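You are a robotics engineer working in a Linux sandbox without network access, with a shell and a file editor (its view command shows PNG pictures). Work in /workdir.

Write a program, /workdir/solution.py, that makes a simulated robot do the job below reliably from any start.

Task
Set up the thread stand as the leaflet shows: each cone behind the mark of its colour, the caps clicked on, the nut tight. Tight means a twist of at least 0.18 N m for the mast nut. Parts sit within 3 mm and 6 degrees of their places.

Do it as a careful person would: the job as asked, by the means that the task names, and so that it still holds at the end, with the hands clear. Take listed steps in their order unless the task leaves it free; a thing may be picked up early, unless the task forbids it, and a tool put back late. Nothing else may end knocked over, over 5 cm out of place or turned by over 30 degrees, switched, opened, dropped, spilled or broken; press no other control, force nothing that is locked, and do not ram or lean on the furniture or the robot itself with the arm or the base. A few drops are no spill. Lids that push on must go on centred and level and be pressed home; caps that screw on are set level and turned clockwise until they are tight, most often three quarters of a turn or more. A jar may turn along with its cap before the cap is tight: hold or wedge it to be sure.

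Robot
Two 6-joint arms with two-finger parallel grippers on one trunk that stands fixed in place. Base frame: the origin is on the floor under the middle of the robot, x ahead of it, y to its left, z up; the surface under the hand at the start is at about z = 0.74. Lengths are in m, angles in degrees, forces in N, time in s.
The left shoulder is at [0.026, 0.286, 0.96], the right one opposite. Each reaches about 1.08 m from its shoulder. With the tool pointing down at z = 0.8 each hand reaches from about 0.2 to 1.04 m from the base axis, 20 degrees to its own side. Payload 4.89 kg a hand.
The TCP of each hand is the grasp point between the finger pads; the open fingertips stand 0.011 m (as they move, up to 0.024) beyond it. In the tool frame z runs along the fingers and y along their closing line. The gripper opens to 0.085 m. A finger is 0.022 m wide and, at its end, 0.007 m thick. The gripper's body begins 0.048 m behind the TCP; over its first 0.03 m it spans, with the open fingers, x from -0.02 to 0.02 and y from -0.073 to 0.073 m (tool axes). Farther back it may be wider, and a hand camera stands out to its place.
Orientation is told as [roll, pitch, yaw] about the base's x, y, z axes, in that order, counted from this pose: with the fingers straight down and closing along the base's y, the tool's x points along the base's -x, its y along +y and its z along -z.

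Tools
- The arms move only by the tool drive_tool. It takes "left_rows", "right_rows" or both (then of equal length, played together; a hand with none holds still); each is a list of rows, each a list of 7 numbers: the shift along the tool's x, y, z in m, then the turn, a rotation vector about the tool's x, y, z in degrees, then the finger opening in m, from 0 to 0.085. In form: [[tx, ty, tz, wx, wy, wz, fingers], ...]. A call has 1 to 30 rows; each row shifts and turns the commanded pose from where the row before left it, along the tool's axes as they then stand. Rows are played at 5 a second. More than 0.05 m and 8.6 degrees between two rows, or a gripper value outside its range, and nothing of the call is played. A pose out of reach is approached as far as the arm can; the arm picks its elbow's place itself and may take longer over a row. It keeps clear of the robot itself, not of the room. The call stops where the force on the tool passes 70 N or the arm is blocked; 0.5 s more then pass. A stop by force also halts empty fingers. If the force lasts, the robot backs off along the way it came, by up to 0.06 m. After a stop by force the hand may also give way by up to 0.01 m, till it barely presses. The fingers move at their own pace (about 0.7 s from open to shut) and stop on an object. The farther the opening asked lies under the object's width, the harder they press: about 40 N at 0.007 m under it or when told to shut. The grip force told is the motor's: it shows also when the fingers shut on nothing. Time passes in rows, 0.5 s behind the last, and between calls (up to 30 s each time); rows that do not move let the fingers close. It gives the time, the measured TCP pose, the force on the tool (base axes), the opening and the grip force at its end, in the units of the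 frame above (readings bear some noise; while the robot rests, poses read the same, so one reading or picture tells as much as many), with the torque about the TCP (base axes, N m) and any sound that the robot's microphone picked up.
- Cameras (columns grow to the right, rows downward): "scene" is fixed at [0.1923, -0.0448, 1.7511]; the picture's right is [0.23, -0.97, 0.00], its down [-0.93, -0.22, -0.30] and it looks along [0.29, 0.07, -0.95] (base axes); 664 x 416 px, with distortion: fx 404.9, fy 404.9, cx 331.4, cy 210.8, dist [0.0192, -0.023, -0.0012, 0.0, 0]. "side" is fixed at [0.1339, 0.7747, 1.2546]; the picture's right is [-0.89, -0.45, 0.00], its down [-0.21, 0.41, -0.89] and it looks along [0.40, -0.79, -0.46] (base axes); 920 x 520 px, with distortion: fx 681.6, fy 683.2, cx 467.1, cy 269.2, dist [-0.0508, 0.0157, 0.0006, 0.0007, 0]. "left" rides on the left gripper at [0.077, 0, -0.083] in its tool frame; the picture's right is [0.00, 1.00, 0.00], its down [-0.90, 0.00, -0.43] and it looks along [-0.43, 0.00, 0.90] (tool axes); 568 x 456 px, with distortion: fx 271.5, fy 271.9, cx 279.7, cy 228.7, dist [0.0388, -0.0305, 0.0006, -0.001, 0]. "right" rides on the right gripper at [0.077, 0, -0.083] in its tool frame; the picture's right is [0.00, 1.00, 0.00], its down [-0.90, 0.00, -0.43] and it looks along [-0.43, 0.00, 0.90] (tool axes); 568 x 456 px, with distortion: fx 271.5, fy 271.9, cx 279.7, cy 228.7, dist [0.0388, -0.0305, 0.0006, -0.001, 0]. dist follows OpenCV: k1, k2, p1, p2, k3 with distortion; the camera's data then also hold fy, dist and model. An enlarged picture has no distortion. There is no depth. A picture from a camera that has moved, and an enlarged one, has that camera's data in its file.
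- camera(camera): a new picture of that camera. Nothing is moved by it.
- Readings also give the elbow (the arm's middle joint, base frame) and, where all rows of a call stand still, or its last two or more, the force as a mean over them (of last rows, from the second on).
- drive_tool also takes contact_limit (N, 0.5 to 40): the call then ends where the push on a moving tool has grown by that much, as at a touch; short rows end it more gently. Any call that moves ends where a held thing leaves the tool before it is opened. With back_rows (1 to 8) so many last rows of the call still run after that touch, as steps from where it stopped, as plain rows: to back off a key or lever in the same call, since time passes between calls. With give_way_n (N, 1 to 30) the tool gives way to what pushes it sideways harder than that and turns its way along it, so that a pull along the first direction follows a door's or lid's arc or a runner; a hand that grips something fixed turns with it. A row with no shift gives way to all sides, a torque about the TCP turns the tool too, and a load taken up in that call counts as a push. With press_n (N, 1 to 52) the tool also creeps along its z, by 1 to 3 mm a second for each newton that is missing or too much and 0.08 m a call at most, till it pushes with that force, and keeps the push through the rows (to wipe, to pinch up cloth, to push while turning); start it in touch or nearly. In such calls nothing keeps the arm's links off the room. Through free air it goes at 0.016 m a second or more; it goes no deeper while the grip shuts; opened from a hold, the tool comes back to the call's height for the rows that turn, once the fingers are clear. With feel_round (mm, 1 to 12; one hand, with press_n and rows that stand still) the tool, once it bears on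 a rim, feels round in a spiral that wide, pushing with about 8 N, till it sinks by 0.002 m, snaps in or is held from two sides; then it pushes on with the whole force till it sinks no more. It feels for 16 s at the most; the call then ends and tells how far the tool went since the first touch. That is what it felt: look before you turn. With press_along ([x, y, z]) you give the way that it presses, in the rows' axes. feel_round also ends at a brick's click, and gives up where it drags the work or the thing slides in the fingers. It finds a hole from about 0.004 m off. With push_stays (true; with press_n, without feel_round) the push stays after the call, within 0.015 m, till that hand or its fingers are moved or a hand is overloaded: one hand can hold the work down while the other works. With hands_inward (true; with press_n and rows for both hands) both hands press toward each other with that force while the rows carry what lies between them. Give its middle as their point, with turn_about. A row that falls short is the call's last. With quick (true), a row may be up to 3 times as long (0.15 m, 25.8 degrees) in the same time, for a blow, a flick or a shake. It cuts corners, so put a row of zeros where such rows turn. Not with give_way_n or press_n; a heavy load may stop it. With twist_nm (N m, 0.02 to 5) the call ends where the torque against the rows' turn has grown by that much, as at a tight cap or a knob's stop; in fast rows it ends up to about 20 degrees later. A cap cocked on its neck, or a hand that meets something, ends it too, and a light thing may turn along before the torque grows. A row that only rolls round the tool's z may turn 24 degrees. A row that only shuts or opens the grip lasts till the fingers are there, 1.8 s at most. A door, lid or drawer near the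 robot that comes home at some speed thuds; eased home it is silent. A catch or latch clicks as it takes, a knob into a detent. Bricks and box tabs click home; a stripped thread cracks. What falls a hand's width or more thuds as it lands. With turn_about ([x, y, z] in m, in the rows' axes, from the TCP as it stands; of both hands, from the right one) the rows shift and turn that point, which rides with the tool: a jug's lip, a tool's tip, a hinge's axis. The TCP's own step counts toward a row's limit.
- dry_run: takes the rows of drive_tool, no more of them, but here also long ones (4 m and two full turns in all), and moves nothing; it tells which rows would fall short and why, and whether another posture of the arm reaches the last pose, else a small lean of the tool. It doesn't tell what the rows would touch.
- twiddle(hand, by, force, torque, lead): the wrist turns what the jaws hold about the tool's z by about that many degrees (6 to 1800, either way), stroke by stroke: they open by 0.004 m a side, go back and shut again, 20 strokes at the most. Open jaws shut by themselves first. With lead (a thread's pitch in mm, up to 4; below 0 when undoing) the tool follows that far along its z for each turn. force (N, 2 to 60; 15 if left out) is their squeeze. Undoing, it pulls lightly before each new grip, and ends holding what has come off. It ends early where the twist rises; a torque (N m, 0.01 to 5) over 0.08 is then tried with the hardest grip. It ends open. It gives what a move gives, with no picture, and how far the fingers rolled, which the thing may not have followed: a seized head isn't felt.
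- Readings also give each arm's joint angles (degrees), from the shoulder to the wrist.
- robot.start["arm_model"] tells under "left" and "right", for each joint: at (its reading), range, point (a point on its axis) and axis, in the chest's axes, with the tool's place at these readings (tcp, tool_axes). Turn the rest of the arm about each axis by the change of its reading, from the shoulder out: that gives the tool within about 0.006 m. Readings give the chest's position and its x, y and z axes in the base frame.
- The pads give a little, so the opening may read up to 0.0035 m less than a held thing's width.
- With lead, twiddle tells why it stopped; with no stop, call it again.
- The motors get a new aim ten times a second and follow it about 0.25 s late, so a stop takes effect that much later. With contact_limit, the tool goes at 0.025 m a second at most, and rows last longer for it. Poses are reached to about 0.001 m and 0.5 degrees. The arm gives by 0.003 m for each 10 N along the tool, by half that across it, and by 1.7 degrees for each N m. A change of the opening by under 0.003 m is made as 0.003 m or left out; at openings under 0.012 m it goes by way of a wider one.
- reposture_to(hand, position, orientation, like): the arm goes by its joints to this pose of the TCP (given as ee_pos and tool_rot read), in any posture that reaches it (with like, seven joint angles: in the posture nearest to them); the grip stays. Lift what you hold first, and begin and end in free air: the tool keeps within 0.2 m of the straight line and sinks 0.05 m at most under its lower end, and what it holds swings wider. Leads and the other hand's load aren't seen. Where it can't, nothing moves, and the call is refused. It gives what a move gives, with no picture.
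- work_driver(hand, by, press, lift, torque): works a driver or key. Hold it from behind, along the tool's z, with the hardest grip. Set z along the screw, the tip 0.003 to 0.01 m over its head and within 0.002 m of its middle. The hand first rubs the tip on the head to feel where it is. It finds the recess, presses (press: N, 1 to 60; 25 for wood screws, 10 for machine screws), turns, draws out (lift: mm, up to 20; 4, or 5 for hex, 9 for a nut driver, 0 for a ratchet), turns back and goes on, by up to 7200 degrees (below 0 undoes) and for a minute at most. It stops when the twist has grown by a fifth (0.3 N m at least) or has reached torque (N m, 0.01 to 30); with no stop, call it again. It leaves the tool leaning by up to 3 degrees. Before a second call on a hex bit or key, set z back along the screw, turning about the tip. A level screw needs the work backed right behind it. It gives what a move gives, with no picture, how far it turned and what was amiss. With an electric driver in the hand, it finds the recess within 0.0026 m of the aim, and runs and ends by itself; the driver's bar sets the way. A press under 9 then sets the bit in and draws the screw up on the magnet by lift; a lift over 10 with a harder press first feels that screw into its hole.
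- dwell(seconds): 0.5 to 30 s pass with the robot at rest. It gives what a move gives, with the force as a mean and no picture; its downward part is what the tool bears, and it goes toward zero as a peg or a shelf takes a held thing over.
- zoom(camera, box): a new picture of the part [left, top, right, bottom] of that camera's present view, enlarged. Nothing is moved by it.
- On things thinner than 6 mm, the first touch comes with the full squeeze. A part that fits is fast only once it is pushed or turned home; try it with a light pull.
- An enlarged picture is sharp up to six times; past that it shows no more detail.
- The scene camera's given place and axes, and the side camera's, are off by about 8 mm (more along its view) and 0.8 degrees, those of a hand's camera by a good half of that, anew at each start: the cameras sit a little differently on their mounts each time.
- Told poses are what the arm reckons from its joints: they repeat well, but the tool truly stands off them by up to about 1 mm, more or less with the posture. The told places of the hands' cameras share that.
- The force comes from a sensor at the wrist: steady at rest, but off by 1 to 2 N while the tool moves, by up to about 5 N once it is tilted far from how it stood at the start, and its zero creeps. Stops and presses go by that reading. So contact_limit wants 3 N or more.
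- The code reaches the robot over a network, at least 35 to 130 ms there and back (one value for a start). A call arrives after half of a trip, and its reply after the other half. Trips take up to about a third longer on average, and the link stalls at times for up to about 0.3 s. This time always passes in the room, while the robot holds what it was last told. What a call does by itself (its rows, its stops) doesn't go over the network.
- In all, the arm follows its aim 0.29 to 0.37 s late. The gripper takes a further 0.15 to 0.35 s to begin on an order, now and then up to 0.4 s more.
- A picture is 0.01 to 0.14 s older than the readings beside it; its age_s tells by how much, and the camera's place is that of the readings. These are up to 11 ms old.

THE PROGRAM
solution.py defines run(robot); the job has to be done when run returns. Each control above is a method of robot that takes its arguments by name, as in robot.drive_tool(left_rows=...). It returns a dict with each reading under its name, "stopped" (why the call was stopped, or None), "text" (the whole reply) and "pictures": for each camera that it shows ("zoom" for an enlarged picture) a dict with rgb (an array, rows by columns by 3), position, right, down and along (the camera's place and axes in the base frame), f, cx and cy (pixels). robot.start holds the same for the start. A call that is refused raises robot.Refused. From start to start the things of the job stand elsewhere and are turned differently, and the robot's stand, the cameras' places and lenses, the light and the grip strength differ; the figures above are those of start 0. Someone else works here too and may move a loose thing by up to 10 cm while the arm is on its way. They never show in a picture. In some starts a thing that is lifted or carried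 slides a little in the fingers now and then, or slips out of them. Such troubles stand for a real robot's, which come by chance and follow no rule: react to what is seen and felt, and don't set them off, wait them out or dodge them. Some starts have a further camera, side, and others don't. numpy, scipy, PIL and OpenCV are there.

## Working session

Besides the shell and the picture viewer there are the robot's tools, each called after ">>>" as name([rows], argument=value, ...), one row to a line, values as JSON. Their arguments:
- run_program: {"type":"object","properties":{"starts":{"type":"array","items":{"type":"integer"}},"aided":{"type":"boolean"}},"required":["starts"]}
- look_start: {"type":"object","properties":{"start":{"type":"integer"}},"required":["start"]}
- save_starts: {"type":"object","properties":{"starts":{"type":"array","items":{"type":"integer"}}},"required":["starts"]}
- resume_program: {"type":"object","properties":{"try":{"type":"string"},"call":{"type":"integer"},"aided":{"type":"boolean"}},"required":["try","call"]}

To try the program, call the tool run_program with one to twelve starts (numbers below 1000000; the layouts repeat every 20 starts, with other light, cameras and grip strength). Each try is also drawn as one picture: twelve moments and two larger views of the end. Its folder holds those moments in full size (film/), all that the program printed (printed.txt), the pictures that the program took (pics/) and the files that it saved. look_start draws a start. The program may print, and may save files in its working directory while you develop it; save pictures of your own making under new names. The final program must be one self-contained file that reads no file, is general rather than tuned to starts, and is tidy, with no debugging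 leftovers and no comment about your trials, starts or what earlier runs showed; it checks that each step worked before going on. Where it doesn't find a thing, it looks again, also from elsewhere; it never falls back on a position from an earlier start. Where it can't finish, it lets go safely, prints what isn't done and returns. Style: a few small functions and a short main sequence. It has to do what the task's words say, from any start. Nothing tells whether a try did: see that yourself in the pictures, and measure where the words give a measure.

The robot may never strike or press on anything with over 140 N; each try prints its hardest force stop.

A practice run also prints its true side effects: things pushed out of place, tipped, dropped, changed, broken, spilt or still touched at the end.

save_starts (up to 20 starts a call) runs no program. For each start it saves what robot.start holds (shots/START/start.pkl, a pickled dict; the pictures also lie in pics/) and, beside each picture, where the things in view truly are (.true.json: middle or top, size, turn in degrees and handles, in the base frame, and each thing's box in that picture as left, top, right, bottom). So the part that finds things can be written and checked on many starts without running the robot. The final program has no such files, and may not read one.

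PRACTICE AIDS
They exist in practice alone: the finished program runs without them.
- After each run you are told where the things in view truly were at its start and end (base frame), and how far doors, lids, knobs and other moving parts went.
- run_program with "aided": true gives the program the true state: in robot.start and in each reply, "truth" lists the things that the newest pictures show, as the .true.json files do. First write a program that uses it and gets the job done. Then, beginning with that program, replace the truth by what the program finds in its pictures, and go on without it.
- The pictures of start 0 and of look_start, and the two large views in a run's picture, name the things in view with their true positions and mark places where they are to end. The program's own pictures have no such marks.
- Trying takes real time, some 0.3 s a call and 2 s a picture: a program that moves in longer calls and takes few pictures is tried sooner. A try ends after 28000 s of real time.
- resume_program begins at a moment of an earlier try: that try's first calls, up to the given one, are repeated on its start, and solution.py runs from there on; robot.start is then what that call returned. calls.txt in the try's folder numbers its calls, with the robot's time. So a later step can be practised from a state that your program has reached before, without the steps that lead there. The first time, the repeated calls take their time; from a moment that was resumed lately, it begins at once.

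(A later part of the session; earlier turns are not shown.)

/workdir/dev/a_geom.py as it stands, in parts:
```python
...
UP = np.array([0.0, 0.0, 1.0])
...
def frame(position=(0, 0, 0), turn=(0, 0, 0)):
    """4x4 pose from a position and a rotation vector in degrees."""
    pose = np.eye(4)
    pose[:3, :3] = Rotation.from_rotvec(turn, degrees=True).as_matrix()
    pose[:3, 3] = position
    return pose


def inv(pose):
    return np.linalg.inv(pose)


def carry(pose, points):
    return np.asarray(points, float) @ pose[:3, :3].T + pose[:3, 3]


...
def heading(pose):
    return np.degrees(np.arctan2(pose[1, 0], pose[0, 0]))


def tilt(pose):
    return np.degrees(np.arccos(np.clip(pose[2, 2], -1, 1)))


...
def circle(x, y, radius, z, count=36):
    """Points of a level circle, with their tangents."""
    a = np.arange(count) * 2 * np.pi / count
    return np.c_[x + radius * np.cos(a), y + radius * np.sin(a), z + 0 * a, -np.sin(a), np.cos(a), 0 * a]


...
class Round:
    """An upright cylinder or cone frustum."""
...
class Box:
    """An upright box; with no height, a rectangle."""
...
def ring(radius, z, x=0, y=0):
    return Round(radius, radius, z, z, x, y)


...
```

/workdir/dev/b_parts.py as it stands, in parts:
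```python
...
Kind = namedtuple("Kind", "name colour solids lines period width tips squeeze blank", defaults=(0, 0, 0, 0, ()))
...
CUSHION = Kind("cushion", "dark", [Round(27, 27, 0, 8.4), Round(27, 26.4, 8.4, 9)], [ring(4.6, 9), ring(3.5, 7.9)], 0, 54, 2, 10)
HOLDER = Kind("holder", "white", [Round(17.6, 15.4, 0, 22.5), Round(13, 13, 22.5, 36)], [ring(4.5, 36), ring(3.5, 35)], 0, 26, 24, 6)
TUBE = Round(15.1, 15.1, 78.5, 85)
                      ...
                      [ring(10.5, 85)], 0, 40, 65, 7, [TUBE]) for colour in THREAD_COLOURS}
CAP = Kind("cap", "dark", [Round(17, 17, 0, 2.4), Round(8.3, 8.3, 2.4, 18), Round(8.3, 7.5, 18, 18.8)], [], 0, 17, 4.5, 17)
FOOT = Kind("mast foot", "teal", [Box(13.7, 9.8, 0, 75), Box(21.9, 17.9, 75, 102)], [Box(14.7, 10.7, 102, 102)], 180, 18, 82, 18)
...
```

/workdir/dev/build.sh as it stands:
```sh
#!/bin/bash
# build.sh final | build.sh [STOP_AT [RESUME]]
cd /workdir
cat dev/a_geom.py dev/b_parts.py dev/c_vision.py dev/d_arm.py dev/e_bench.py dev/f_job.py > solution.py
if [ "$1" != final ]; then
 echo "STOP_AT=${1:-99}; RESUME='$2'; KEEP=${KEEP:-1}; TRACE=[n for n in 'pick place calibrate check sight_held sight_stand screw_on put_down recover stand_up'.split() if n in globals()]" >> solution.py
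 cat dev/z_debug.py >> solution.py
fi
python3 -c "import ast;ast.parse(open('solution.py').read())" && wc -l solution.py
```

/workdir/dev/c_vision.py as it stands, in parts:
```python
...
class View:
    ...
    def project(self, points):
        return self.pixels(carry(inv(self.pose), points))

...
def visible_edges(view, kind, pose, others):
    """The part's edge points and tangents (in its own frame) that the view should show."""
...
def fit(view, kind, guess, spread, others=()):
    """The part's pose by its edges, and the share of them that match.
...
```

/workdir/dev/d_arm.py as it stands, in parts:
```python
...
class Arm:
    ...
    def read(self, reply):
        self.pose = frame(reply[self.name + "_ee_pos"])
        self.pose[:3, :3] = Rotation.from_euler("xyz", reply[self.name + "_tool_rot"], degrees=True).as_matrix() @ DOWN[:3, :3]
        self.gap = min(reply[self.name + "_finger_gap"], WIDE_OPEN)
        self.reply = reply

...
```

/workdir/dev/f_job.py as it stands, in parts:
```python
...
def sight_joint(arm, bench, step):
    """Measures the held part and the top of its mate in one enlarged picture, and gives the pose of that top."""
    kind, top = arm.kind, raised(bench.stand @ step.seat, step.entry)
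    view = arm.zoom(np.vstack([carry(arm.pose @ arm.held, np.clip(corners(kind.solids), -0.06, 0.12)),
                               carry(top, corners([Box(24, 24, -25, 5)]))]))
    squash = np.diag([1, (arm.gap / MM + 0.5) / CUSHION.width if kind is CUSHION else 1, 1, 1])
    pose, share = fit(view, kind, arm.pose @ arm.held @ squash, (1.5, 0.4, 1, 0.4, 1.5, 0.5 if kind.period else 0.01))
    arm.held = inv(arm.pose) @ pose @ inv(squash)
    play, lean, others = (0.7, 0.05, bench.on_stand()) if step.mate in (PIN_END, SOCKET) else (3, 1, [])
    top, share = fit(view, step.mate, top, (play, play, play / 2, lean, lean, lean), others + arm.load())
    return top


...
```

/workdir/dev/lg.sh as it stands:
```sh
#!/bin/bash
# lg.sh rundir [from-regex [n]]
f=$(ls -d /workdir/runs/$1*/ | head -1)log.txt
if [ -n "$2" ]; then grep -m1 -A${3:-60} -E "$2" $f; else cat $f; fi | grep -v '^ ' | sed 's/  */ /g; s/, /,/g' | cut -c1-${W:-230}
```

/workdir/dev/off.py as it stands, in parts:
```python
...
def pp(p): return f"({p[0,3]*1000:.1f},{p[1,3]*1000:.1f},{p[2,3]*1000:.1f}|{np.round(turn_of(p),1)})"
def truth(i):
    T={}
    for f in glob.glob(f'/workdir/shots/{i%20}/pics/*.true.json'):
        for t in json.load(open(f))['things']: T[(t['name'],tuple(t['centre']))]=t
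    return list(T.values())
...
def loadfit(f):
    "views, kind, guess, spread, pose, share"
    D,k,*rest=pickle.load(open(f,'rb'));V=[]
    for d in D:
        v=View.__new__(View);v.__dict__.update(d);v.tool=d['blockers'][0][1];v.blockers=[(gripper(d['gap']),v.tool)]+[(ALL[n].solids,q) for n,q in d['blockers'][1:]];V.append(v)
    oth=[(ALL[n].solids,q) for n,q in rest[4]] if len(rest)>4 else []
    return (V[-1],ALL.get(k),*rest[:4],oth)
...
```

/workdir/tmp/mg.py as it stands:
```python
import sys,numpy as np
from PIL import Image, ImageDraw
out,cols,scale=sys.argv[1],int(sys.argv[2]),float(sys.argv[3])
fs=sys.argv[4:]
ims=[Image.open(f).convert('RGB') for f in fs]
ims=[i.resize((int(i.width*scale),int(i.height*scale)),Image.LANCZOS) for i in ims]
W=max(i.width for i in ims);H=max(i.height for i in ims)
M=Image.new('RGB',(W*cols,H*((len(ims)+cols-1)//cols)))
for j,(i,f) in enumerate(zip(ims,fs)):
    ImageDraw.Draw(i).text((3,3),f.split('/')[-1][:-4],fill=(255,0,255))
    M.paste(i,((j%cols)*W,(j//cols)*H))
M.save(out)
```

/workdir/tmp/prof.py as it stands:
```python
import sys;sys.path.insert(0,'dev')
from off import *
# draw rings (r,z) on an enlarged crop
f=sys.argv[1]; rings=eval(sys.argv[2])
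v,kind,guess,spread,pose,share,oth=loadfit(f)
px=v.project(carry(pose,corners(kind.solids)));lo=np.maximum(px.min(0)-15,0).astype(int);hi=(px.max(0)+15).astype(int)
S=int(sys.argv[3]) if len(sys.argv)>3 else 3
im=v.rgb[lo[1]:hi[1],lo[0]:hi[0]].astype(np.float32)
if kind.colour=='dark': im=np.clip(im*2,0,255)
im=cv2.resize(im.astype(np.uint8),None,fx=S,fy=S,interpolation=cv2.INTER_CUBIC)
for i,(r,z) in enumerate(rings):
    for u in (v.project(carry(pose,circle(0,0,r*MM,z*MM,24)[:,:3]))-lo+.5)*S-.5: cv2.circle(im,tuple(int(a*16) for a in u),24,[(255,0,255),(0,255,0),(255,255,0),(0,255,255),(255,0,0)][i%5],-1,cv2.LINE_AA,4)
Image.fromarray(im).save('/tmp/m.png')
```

View /tmp/m.png

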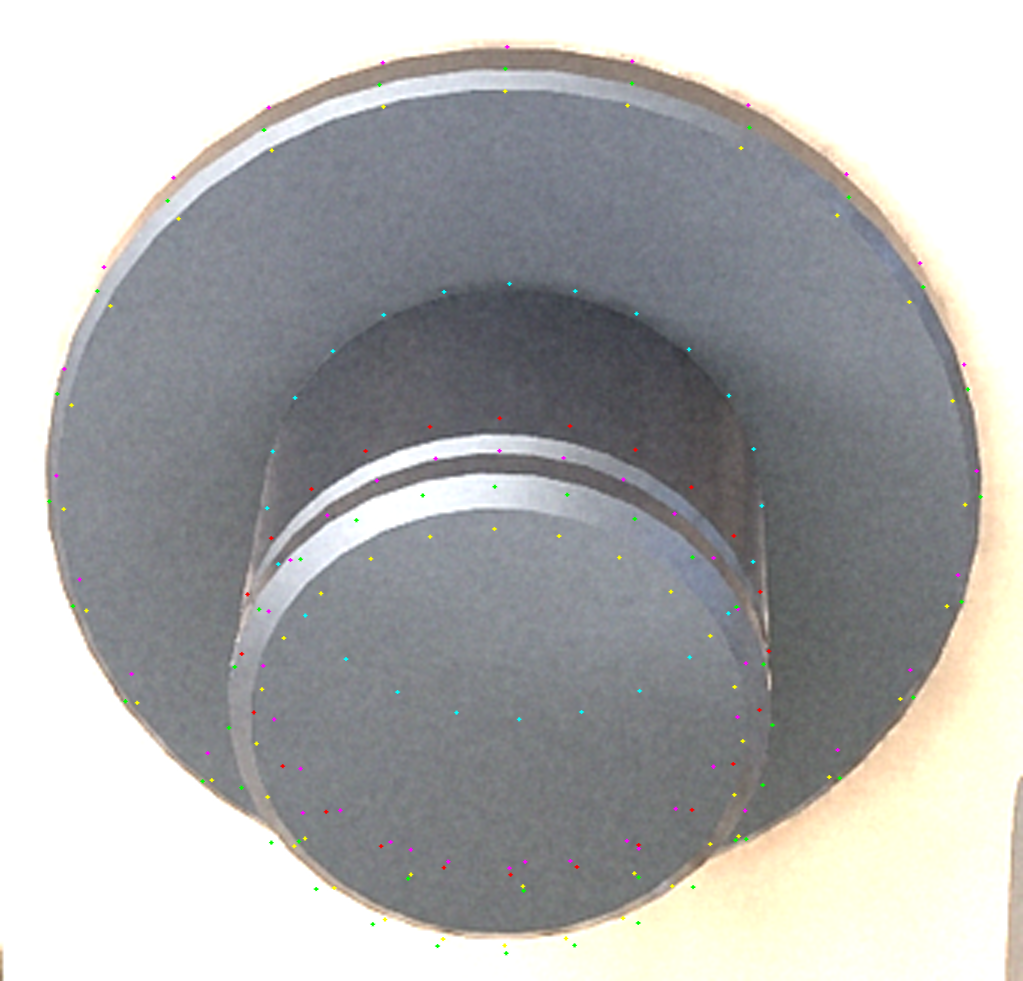

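```bash
cd /workdir; python3 tmp/prof.py runs/013_start0/f275cap.pkl "[(17,0),(17,2),(16.4,2.6),(9,2.6),(9,14.3),(8.6,14.9),(9,17),(8.2,17.8)]" 2; cp /tmp/m.png /tmp/a.png; python3 tmp/prof.py runs/012_start0/f132hol.pkl "[(17.6,0),(15.4,22.5),(13,22.5),(13,36),(4.5,36),(3.5,35)]" 2; cp /tmp/m.png /tmp/b.png;  python3 tmp/prof.py runs/012_start0/f138hol.pkl "[(17.6,0),(15.4,22.5),(13,22.5),(13,36),(4.5,36),(3.5,35)]" 2; cp /tmp/m.png /tmp/c.png; python3 tmp/mg.py /tmp/m.png 3 1 /tmp/a.png /tmp/b.png /tmp/c.png
```

```text
(no output)
```

View /tmp/m.png

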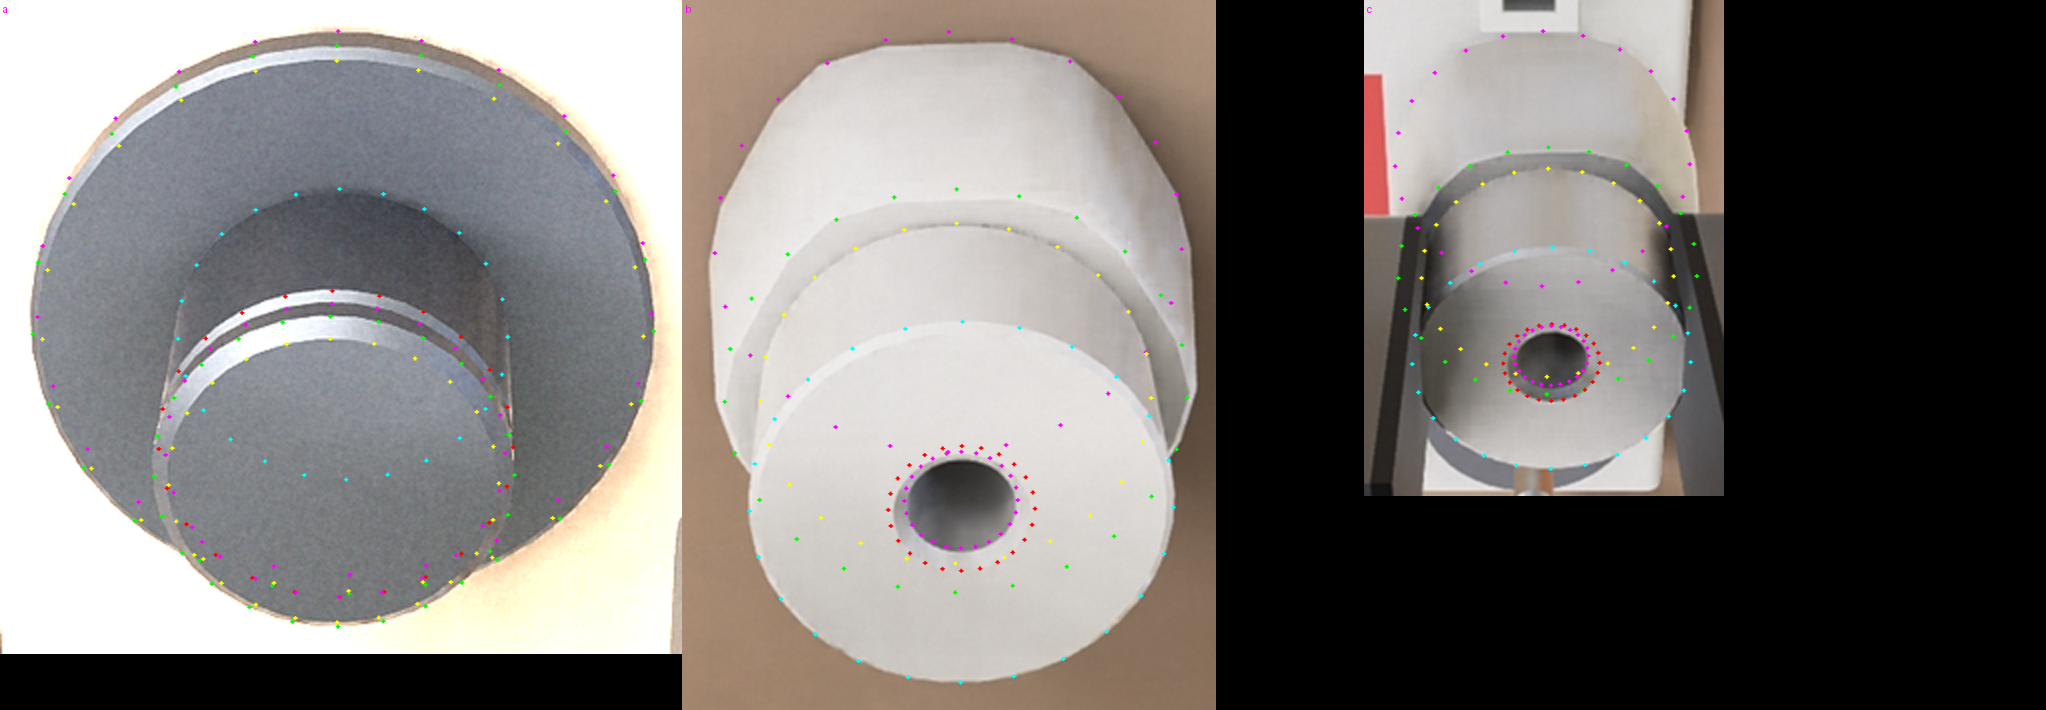

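```bash
cd /workdir; python3 - <<'E'
s=open('dev/b_parts.py').read()
s=s.replace("""[Round(17.6, 15.4, 0, 22.5), Round(13, 13, 22.5, 36)], [ring(4.5, 36), ring(3.5, 35)], 0, 26, 24, 6)""",
"""[Round(17.4, 15.2, 0, 22.5), Round(13, 13, 22.5, 35.2), Round(13, 12.3, 35.2, 36)],
              [ring(4.3, 36), ring(3.3, 35)], 0, 26, 24, 6)""")
s=s.replace("""[Round(17, 17, 0, 2.4), Round(8.3, 8.3, 2.4, 18), Round(8.3, 7.5, 18, 18.8)], [], 0, 17, 4.5, 17)""",
"""[Round(17, 17, 0, 2), Round(17, 16.4, 2, 2.6), Round(9, 9, 2.6, 17.1), Round(9, 8.2, 17.1, 17.9)],
           [ring(9, 14.4)], 0, 18, 4.5, 18)""")
open('dev/b_parts.py','w').write(s)
s=open('dev/f_job.py').read()
s=s.replace("""    pose, share = fit(view, kind, arm.pose @ arm.held @ squash, (1.5, 0.4, 1, 0.4, 1.5, 0.5 if kind.period else 0.01))
""","""    spin = 0.3 if kind.period else 0.01
    firm, slid = (fit(view, kind, arm.pose @ arm.held @ squash, spread) for spread in ((0.3, 0.2, 0.3, 0.2, 0.2, spin), (2, 0.3, 3, 0.3, 3, spin)))
    pose, share = slid if slid[1] > firm[1] + 0.08 else firm
""")
open('dev/f_job.py','w').write(s)
E
dev/build.sh 20 /workdir/runs/013_start0/state13.pkl
```

```text
1117 solution.py
```

>>> resume_program(try="runs/013_start0", call=270)

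```text
start 0: the program ran to its end; ended at 595 s after 90 calls; force stops 0; side effects: ts upper is still touched; picture: runs/014_start0/film.png
truly, at the start (base frame, m): thread stand base middle [0.608, -0.043, 0.801], turned -88.0 degrees; cone cushion middle [0.439, 0.239, 0.744], turned -77.0 degrees; cone holder middle [0.432, -0.094, 0.758], turned 77.0 degrees; thread cone middle [0.718, 0.184, 0.782], turned 179.0 degrees; cone cushion middle [0.42, -0.277, 0.744], turned -156.0 degrees; cone holder middle [0.65, 0.431, 0.758], turned -27.0 degrees; thread cone middle [0.631, 0.182, 0.782], turned -88.0 degrees; cone cushion middle [0.506, 0.142, 0.744], turned 145.0 degrees; cone holder middle [0.549, 0.336, 0.758], turned -59.0 degrees; thread cone middle [0.839, 0.259, 0.782], turned -104.0 degrees; cone cushion middle [0.49, 0.055, 0.744], turned 93.0 degrees; cone holder middle [0.54, 0.241, 0.758], turned 50.0 degrees; thread cone middle [0.636, 0.28, 0.782], turned -71.0 degrees; mast foot middle [0.659, -0.25, 0.795], turned -86.0 degrees; mast rod middle [0.663, -0.31, 0.802], turned -86.0 degrees; thread guide bar middle [0.71, -0.068, 0.745], turned 99.0 degrees
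truly, at the end (base frame, m): thread stand base middle [0.608, -0.043, 0.801], turned -88.0 degrees; cone cushion middle [0.615, 0.009, 0.758], turned -161.0 degrees; cone holder middle [0.62, -0.164, 0.781], turned 163.0 degrees; thread cone middle [0.612, 0.08, 0.805], turned 91.0 degrees; cone cushion middle [0.618, -0.094, 0.758], turned -67.0 degrees; thread cone middle [0.616, 0.01, 0.805], turned -175.0 degrees; cone cushion middle [0.613, 0.079, 0.758], turned 24.0 degrees; thread cone middle [0.618, -0.096, 0.805], turned -13.0 degrees; cone cushion middle [0.62, -0.165, 0.758], turned -173.0 degrees; thread cone middle [0.62, -0.164, 0.805], turned 20.0 degrees; mast foot middle [0.616, -0.043, 0.805], turned -88.0 degrees; mast rod middle [0.616, -0.044, 0.914], turned -89.0 degrees; thread guide bar middle [0.71, -0.068, 0.745], turned 99.0 degrees; spool cap middle [0.62, -0.165, 0.858], turned 25.0 degrees; spool cap middle [0.615, 0.009, 0.858], turned -174.0 degrees; spool cap middle [0.613, 0.079, 0.858], turned -130.0 degrees
t call last):
  File "solution.py", line 1112, in run
    for step in steps(bench.colours)[len(bench.fitted):]: assemble(arms, bench, step)
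                                                          ~~~~~~~~^^^^^^^^^^^^^^^^^^^
  File "solution.py", line 1104, in assemble
    return _assemble(arms, bench, step)
  File "solution.py", line 1011, in assemble
    place(arm, bench, step)
    ~~~~~^^^^^^^^^^^^^^^^^^
  File "solution.py", line 1082, in g
    try: return f(*a, **k)
                ~^^^^^^^^^
  File "solution.py", line 968, in place
    raise Setback("missed")
<run_path>.Setback: missed
```

```bash
cd /workdir; W=200 dev/lg.sh 014 | grep -E "fit (cap|mast|soc|foot)|press|12\}|STEP|SETB" | grep -v "^.2[0-9][0-9].*fit" | sed 's/stopped in row.*//' ; ls runs/014_start0/*.jpg | tail -14 | xargs -n1 basename | tr '\n' ' '
```

```text
[270|61s] ==== STEP 13 cap loose: gui71,-7 cap50,-29 cap51,-36 cap52,-20 rac66,-28 nut73,-31
[284|80s] drive r 1 {'contact_limit': 12} t 479.5 [0.6146,0.0095,0.8798] [0.1,0.1,-88.4] F [-1.8,-1.0,10.7] gap 0.0179 39.7 Tq [-0.06,-0.01,0.02] 
[285|89s] drive r 5 {'press_n': 48} t 481.3 [0.6147,0.0096,0.8758] [0.2,0.0,-88.5] F [-8.8,-6.0,44.4] gap 0.0179 39.8 Tq [-0.23,0.34,-0.01] heard: snap
[289|99s] ==== STEP 14 cap loose: gui71,-7 cap50,-29 cap52,-20 rac66,-28 nut73,-31
[300|111s] fit cap share 0.82 (616.0,-59.2,877.9|[ 0.4 0.2 91.9]) d (0.4,-0.2,-0.2|[ 0. -0.1 0. ])
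[300|112s] fit cap share 0.83 (616.0,-58.8,877.4|[ 0.5 -0. 91.9]) d (0.8,-0.2,-0.7|[-0. -0.3 0. ])
[303|118s] drive r 1 {'contact_limit': 12} t 508.6 [0.6174,-0.0946,0.8799] [-0.4,-0.1,91.4] F [-1.4,-0.6,11.7] gap 0.0176 40.0 Tq [0.0,-0.01,0.02] 
[304|126s] drive r 5 {'press_n': 48} t 510.3 [0.6175,-0.0944,0.8755] [-0.5,-0.1,91.4] F [-6.3,-3.4,45.1] gap 0.0176 39.6 Tq [-0.18,0.33,0.01] heard: snap
[308|136s] fit cap share 0.87 (617.9,-94.4,849.7|[ 0.4 0.3 -88.3]) d (-0.1,0.3,1.1|[ 0.1 0.4 -0. ])
[308|136s] ==== STEP 15 cap loose: gui71,-7 cap52,-20 nut73,-31 rac66,-28
[311|140s] fit cap share 0.84 (520.0,-205.5,741.0|[ 0. -0. 0.]) d (-0.2,-0.3,0.5|[ 0. -0. 0.])
[313|141s] fit cap share 0.9 (520.4,-206.1,741.0|[ 0. -0.1 -0. ]) d (0.3,-0.6,-0.0|[-0. -0.1 -0. ])
[319|149s] fit cap share 0.74 (618.4,-130.0,878.2|[ 0.1 -0.6 91.5]) d (-0.0,-0.0,-0.4|[ 0. -0.1 -0. ])
[319|149s] fit cap share 0.81 (618.4,-129.7,877.7|[ 0.1 -0.5 91.5]) d (0.2,-0.0,-0.9|[ 0.1 -0. -0. ])
[322|157s] drive r 1 {'contact_limit': 12} t 537.8 [0.6198,-0.1645,0.8797] [0.0,0.4,91.5] F [-0.4,0.7,2.0] gap 0.0176 40.2 Tq [-0.04,-0.1,0.02] STOP 
[323|165s] drive r 5 {'press_n': 48} t 539.5 [0.6196,-0.1641,0.8756] [-0.1,0.3,91.6] F [-10.4,-0.8,43.2] gap 0.0176 39.8 Tq [-0.05,0.28,0.06] heard: snap
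[327|176s] fit cap share 0.92 (619.9,-164.3,849.9|[ 0.4 0.4 -88.5]) d (-0.3,0.1,1.3|[ 0. 0.5 -0. ])
[327|176s] ==== STEP 16 mast foot loose: gui71,-7 rac66,-28 nut73,-31
[330|181s] fit mast foot share 0.6 (662.2,-306.4,744.3|[ 0.1 0.8 95.2]) d (2.7,0.6,-0.2|[0.6 0.4 0.3])
[330|181s] fit mast foot share 0.79 (657.5,-249.4,744.2|[ 0.9 0.3 93.4]) d (-0.1,0.5,-0.3|[ 0.8 -0.4 -1.5])
[332|182s] fit mast foot share 0.94 (659.1,-249.0,743.6|[ 0.7 -0.8 93.6]) d (0.3,-1.7,-0.6|[-0.9 -0.5 0.1])
[338|189s] fit mast foot share 0.82 (617.1,-77.5,879.0|[ 0.2 0.1 -88.6]) d (0.1,0.0,0.0|[-0.1 0.1 -0. ])
[338|189s] fit mast foot share 0.84 (617.2,-78.8,878.6|[ -0.3 -0.4 -88.7]) d (1.4,0.0,-0.3|[-0. -0.5 -0.1])
[338|189s] fit socket share 0.93 (616.3,-42.1,775.5|[ 0. 0. -88.4]) d (-0.1,-0.1,-0.1|[ 0. 0. -0.])
[341|197s] drive r 1 {'contact_limit': 12} t 567.7 [0.6164,-0.0411,0.8607] [0.1,-0.7,-88.6] F [-0.5,-0.4,3.7] gap 0.0179 39.8 Tq [-0.03,0.04,0.02] 
[342|206s] drive r 5 {'press_n': 48} t 569.5 [0.6172,-0.0407,0.8607] [0.4,-0.7,-88.6] F [-7.4,-4.2,46.7] gap 0.0179 39.2 Tq [-0.18,0.33,0.04] 
[346|225s] fit mast foot share 0.79 (616.5,-43.5,753.5|[ -0.1 -0.5 -88.9]) d (1.3,0.1,-1.1|[ 0.3 -0.4 -0.5])
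[346|225s] ==== STEP 17 mast rod loose: gui71,-7 rac66,-28 nut73,-31
[349|228s] fit mast rod share 0.85 (663.0,-308.4,744.3|[ 0.6 -0.6 94.3]) d (2.1,0.6,-0.2|[-0. -0.7 0.1])
[349|228s] fit mast rod share 0.38 (659.7,-246.8,744.3|[-3.9 4.8 95.2]) d (3.8,-0.5,-0.2|[0.8 5.5 1.1])
[351|230s] fit mast rod share 0.76 (663.0,-308.3,743.8|[ 0.7 -0.8 93.9]) d (0.1,-0.0,-0.6|[-0.1 -0.3 -0.4])
[357|236s] fit mast rod share 0.75 (617.6,-76.8,878.6|[ 0.1 0.1 -88.2]) d (0.1,0.2,0.1|[0. 0.1 0.1])
[357|236s] fit mast rod share 0.77 (617.7,-78.4,879.1|[ -0.7 -0.8 -88.2]) d (1.7,0.3,0.6|[ 0.1 -1. 0.1])
[357|237s] fit foot's head share 0.96 (616.3,-42.6,855.2|[ 1.2 -0.4 -88.6]) d (0.7,-0.2,-1.3|[ 1. 0.6 -0.3])
[360|242s] drive r 1 {'contact_limit': 12} t 594.6 [0.616,-0.0429,0.9604] [0.0,-0.9,-88.8] F [-0.3,0.2,1.8] gap 0.0176 39.6 Tq [-0.06,-0.06,0.01] STOP 
[360|242s] SETBACK missed
f319cap.jpg f319pin.jpg f327cap.jpg f330foo.jpg f332foo.jpg f337sta.jpg f338foo.jpg f338soc.jpg f346foo.jpg f349rod.jpg f351rod.jpg f356sta.jpg f357hea.jpg f357rod.jpg 
```

```bash
cd /workdir; R=runs/014_start0; python3 tmp/mg.py /tmp/m.png 3 1 $R/f332foo.jpg $R/f338foo.jpg $R/f346foo.jpg $R/f351rod.jpg $R/f357rod.jpg $R/f357hea.jpg;  W=200 dev/lg.sh 014 "^.333" 10;  W=200 dev/lg.sh 014 "^.352" 14
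```

```text
[333|183s] drive r 3 t 555.3 [0.6593,-0.2497,0.8761] [-0.1,0.1,-86.2] F [-0.3,0.3,0.4] gap 0.0305 0.1 Tq [-0.06,-0.05,0.02] 
[333|183s] off goal [ 0.3 1. -0.1] [0.1 0.1 0.2]
[334|183s] drive r 1 {'contact_limit': 5} t 557.1 [0.6594,-0.2498,0.8505] [-0.1,0.1,-86.2] F [-0.2,0.4,0.3] gap 0.0305 0.1 Tq [-0.08,-0.04,0.02] 
[335|184s] drive r 1 t 558.5 [0.6594,-0.2498,0.8506] [-0.1,0.1,-86.2] F [-0.4,0.6,0.4] gap 0.0179 39.6 Tq [-0.1,-0.07,0.03] 
[335|184s] > place right mast foot
[336|187s] drive r 13 t 561.9 [0.6169,-0.0767,0.986] [0.1,-0.7,-88.6] F [-0.3,0.4,0.2] gap 0.0179 39.7 Tq [-0.08,-0.05,0.02] 
[336|187s] off goal [-0.7 -0.1 -0. ] [ 0.1 -0.1 -0.1]
[336|187s] > sight_stand right 
[337|188s] fit stand share 0.97 (608.4,-42.4,740.6|[ 0. 0. -88.4]) d (-0.4,-0.3,-0.0|[0. 0. 0.2])
[338|189s] fit mast foot share 0.82 (617.1,-77.5,879.0|[ 0.2 0.1 -88.6]) d (0.1,0.0,0.0|[-0.1 0.1 -0. ])
[338|189s] fit mast foot share 0.84 (617.2,-78.8,878.6|[ -0.3 -0.4 -88.7]) d (1.4,0.0,-0.3|[-0. -0.5 -0.1])
[352|230s] drive r 3 t 581.9 [0.6623,-0.3105,0.8894] [-0.1,0.2,-86.1] F [-0.3,0.4,0.4] gap 0.03 0.0 Tq [-0.09,-0.05,0.03] 
[352|230s] off goal [-0.7 -0.4 0.1] [ 0.2 0.1 -0. ]
[353|231s] drive r 1 {'contact_limit': 5} t 584.3 [0.6627,-0.3103,0.8489] [-0.1,0.2,-86.1] F [-0.1,0.2,0.4] gap 0.03 0.1 Tq [-0.05,0.0,0.02] 
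[354|232s] drive r 1 t 585.9 [0.6627,-0.3103,0.8489] [-0.1,0.2,-86.1] F [-0.4,0.4,0.3] gap 0.0179 39.6 Tq [-0.08,-0.02,0.02] 
[354|232s] > place right mast rod
[355|234s] drive r 15 t 589.6 [0.6174,-0.0769,0.9836] [0.0,-0.8,-88.3] F [-0.2,0.1,-0.2] gap 0.0179 39.7 Tq [-0.03,-0.04,0.03] 
[355|234s] > sight_stand right 
[356|235s] fit stand share 0.96 (608.5,-42.1,740.6|[ 0. 0. -88.3]) d (-0.3,0.1,0.0|[-0. 0. 0.])
[357|236s] fit mast rod share 0.75 (617.6,-76.8,878.6|[ 0.1 0.1 -88.2]) d (0.1,0.2,0.1|[0. 0.1 0.1])
[357|236s] fit mast rod share 0.77 (617.7,-78.4,879.1|[ -0.7 -0.8 -88.2]) d (1.7,0.3,0.6|[ 0.1 -1. 0.1])
[357|237s] fit foot's head share 0.96 (616.3,-42.6,855.2|[ 1.2 -0.4 -88.6]) d (0.7,-0.2,-1.3|[ 1. 0.6 -0.3])
[358|238s] drive r 4 t 591.9 [0.6166,-0.0428,0.972] [0.0,-0.8,-88.8] F [-0.6,0.2,-0.1] gap 0.0179 39.8 Tq [-0.04,-0.1,0.02] 
[359|238s] drive r 3 t 593.2 [0.6157,-0.0429,0.9644] [0.0,-0.8,-88.8] F [-0.4,0.2,0.0] gap 0.0179 40.1 Tq [-0.04,-0.05,0.02] 
[360|242s] drive r 1 {'contact_limit': 12} t 594.6 [0.616,-0.0429,0.9604] [0.0,-0.9,-88.8] F [-0.3,0.2,1.8] gap 0.0176 39.6 Tq [-0.06,-0.06,0.01] STOP stopped in row 1 (right hand): the force on the t
[360|242s] SETBACK missed
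```

View /tmp/m.png

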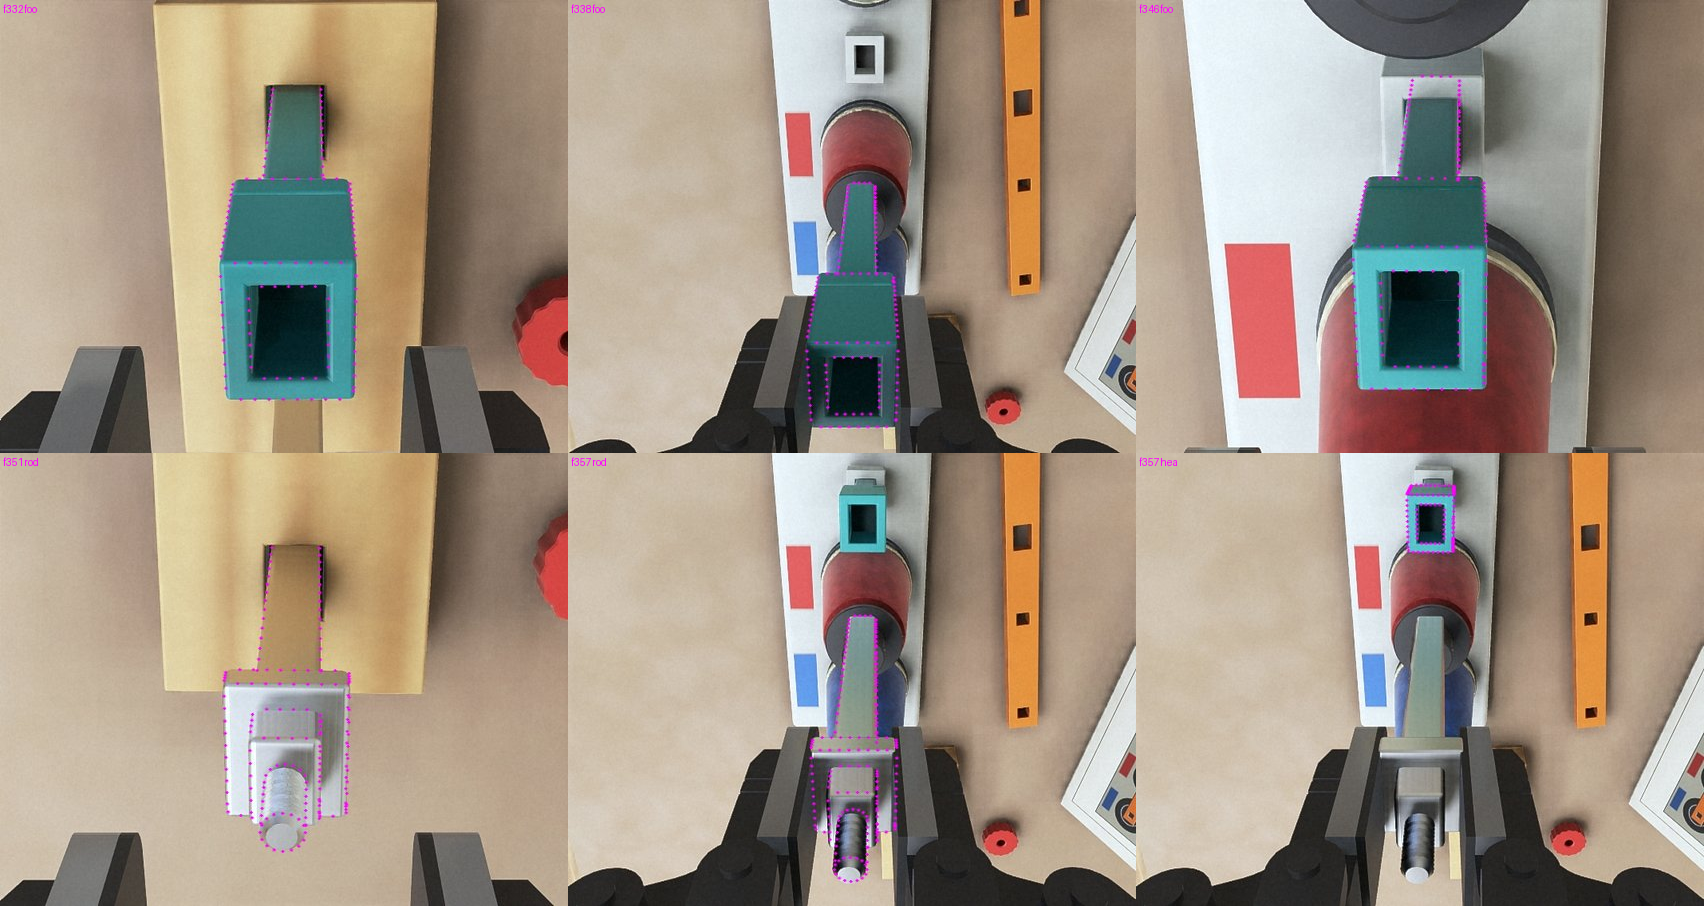

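```bash
cd /workdir; python3 - <<'E'
import sys;sys.path.insert(0,'dev')
from off import *
seen=set()
for t in truth(0):
    if t['name'] not in seen: seen.add(t['name']);print({k:v for k,v in t.items() if k not in('box',)})
for f in ['f330foo','f332foo','f346foo','f349rod','f351rod']:
    v,kind,guess,spread,pose,share,oth=loadfit(f'runs/014_start0/{f}.pkl')
    g=frame(pose[:3,3],UP*heading(pose))
    for sp in [(2,2,2,.05,.05,2),(2,2,2,2,2,2)]:
        p,s=fit(v,kind,g,sp,oth);print(f,pp(p),round(s,2),round(tilt(p),2), pp(v.pose)[:22])
E
```

```text
{'name': 'thread stand base', 'centre': [0.608, -0.043, 0.801], 'size': [0.32, 0.088, 0.122], 'yaw': -88.0, 'tilt': 0, 'foot_top_z': [0.74, 0.862]}
{'name': 'cone cushion', 'centre': [0.439, 0.239, 0.744], 'size': [0.054, 0.054, 0.009], 'yaw': -77.0, 'tilt': 0, 'foot_top_z': [0.74, 0.749]}
{'name': 'cone holder', 'centre': [0.432, -0.094, 0.758], 'size': [0.036, 0.036, 0.036], 'yaw': 77.0, 'tilt': 0, 'foot_top_z': [0.74, 0.776]}
{'name': 'thread cone', 'centre': [0.718, 0.184, 0.782], 'size': [0.053, 0.053, 0.085], 'yaw': 179.0, 'tilt': 0, 'foot_top_z': [0.74, 0.825]}
{'name': 'mast foot', 'centre': [0.659, -0.25, 0.795], 'size': [0.022, 0.018, 0.102], 'yaw': -86.0, 'tilt': 0, 'foot_top_z': [0.744, 0.846]}
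{'name': 'mast rod', 'centre': [0.663, -0.31, 0.802], 'size': [0.022, 0.018, 0.116], 'yaw': -86.0, 'tilt': 0, 'foot_top_z': [0.744, 0.86]}
{'name': 'thread guide bar', 'centre': [0.71, -0.068, 0.745], 'size': [0.268, 0.02, 0.01], 'yaw': 99.0, 'tilt': 0, 'foot_top_z': [0.74, 0.75]}
f330foo (658.9,-250.5,742.7|[ 0.   0.  93.4]) 0.97 0.0 (657.9,-206.4,1009.7|[
f330foo (657.5,-249.2,743.6|[ 1.1  0.2 93.4]) 0.85 0.99 (657.9,-206.4,1009.7|[
f332foo (659.0,-250.4,743.6|[-0.  -0.  93.6]) 0.96 0.01 (657.5,-176.6,965.2|[1
f332foo (659.2,-248.9,743.4|[ 0.7 -0.9 93.7]) 0.94 1.0 (657.5,-176.6,965.2|[1
f346foo (616.3,-42.8,753.5|[  0.   -0.  -87.9]) 0.72 0.02 (619.5,33.0,1005.9|[15
f346foo (616.6,-43.5,753.3|[ -0.   -0.5 -88.9]) 0.82 0.48 (619.5,33.0,1005.9|[15
f349rod (660.0,-247.4,743.7|[ 0.   0.  94.9]) 0.36 0.03 (659.5,-206.0,1010.1|[
f349rod (658.9,-245.6,743.6|[-0.7  3.  96.5]) 0.45 2.69 (659.5,-206.0,1010.1|[
f351rod (663.0,-310.0,743.7|[ 0.  -0.  93.6]) 0.79 0.0 (661.3,-235.1,978.1|[1
f351rod (662.9,-308.6,743.0|[ 0.8 -0.8 93.5]) 0.84 1.04 (661.3,-235.1,978.1|[1
```

```bash
cd /workdir; cat > tmp/ov.py <<'E'
import sys;sys.path.insert(0,'dev')
from off import *
def overlay(f,kind=None,spread=None,S=2,upright=False,pose0=None,clip=None):
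    v,k,guess,sp,pose,share,oth=loadfit(f);kind=kind or k
    g=frame(pose[:3,3],UP*heading(pose)) if upright else (guess if pose0 is None else pose0)
    pose,s=fit(v,kind,g,spread or sp,oth);print(f[-11:],pp(pose),round(s,2),'d',pp(inv(g)@pose))
    E=visible_edges(v,kind,pose,oth);px=v.project(carry(pose,E[:,:3]))
    lo=np.maximum(px.min(0)-15,0).astype(int);hi=(px.max(0)+15).astype(int)
    im=cv2.resize(v.rgb[lo[1]:hi[1],lo[0]:hi[0]],None,fx=S,fy=S,interpolation=cv2.INTER_CUBIC)
    for u in (px-lo+.5)*S-.5: cv2.circle(im,tuple(int(a*16) for a in u),18,(255,0,255),-1,cv2.LINE_AA,4)
    return im
def show(ims):
    H=max(i.shape[0] for i in ims);Image.fromarray(np.hstack([np.pad(i,((0,H-i.shape[0]),(0,4),(0,0))) for i in ims])).save('/tmp/m.png')
E
python3 - <<'E'
import sys;sys.path.insert(0,'tmp')
from ov import *
R='runs/014_start0/'
ROD=Kind("mast rod", None, [Box(14, 10, 0, 89), Box(22, 18, 89, 94), Box(14, 10, 94, 103), Round(3, 3, 103, 115.2)], [ring(2.2,116)], 180, 18, 80, 18)
FOOT = Kind("mast foot", "teal", [Box(14, 10, 0, 75), Box(22, 18, 75, 102)], [Box(14.6, 10.6, 102, 102)], 180, 18, 82, 18)
sp=(1,1,1,.05,.05,1)
show([overlay(R+'f332foo.pkl',FOOT,sp,2.5,True),overlay(R+'f351rod.pkl',ROD,sp,2.5,True),overlay(R+'f338foo.pkl',FOOT,None,3),overlay(R+'f357rod.pkl',ROD,None,3)])
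E
```

```text
f332foo.pkl (659.0,-250.6,743.3|[-0.  -0.  93.5]) 0.96 d (-1.6,0.2,-0.2|[-0. -0. -0.])
f351rod.pkl (662.9,-310.1,743.5|[-0.  -0.  93.6]) 0.79 d (-1.8,0.2,-0.2|[-0.  -0.  -0.3])
f338foo.pkl (616.9,-78.8,879.1|[ -0.7  -0.4 -88.6]) 0.92 d (1.4,-0.2,0.2|[-0.3 -0.8 -0. ])
f357rod.pkl (617.6,-77.1,878.3|[  0.3   0.1 -88.2]) 0.76 d (0.3,0.2,-0.2|[0.1 0.2 0.1])
```

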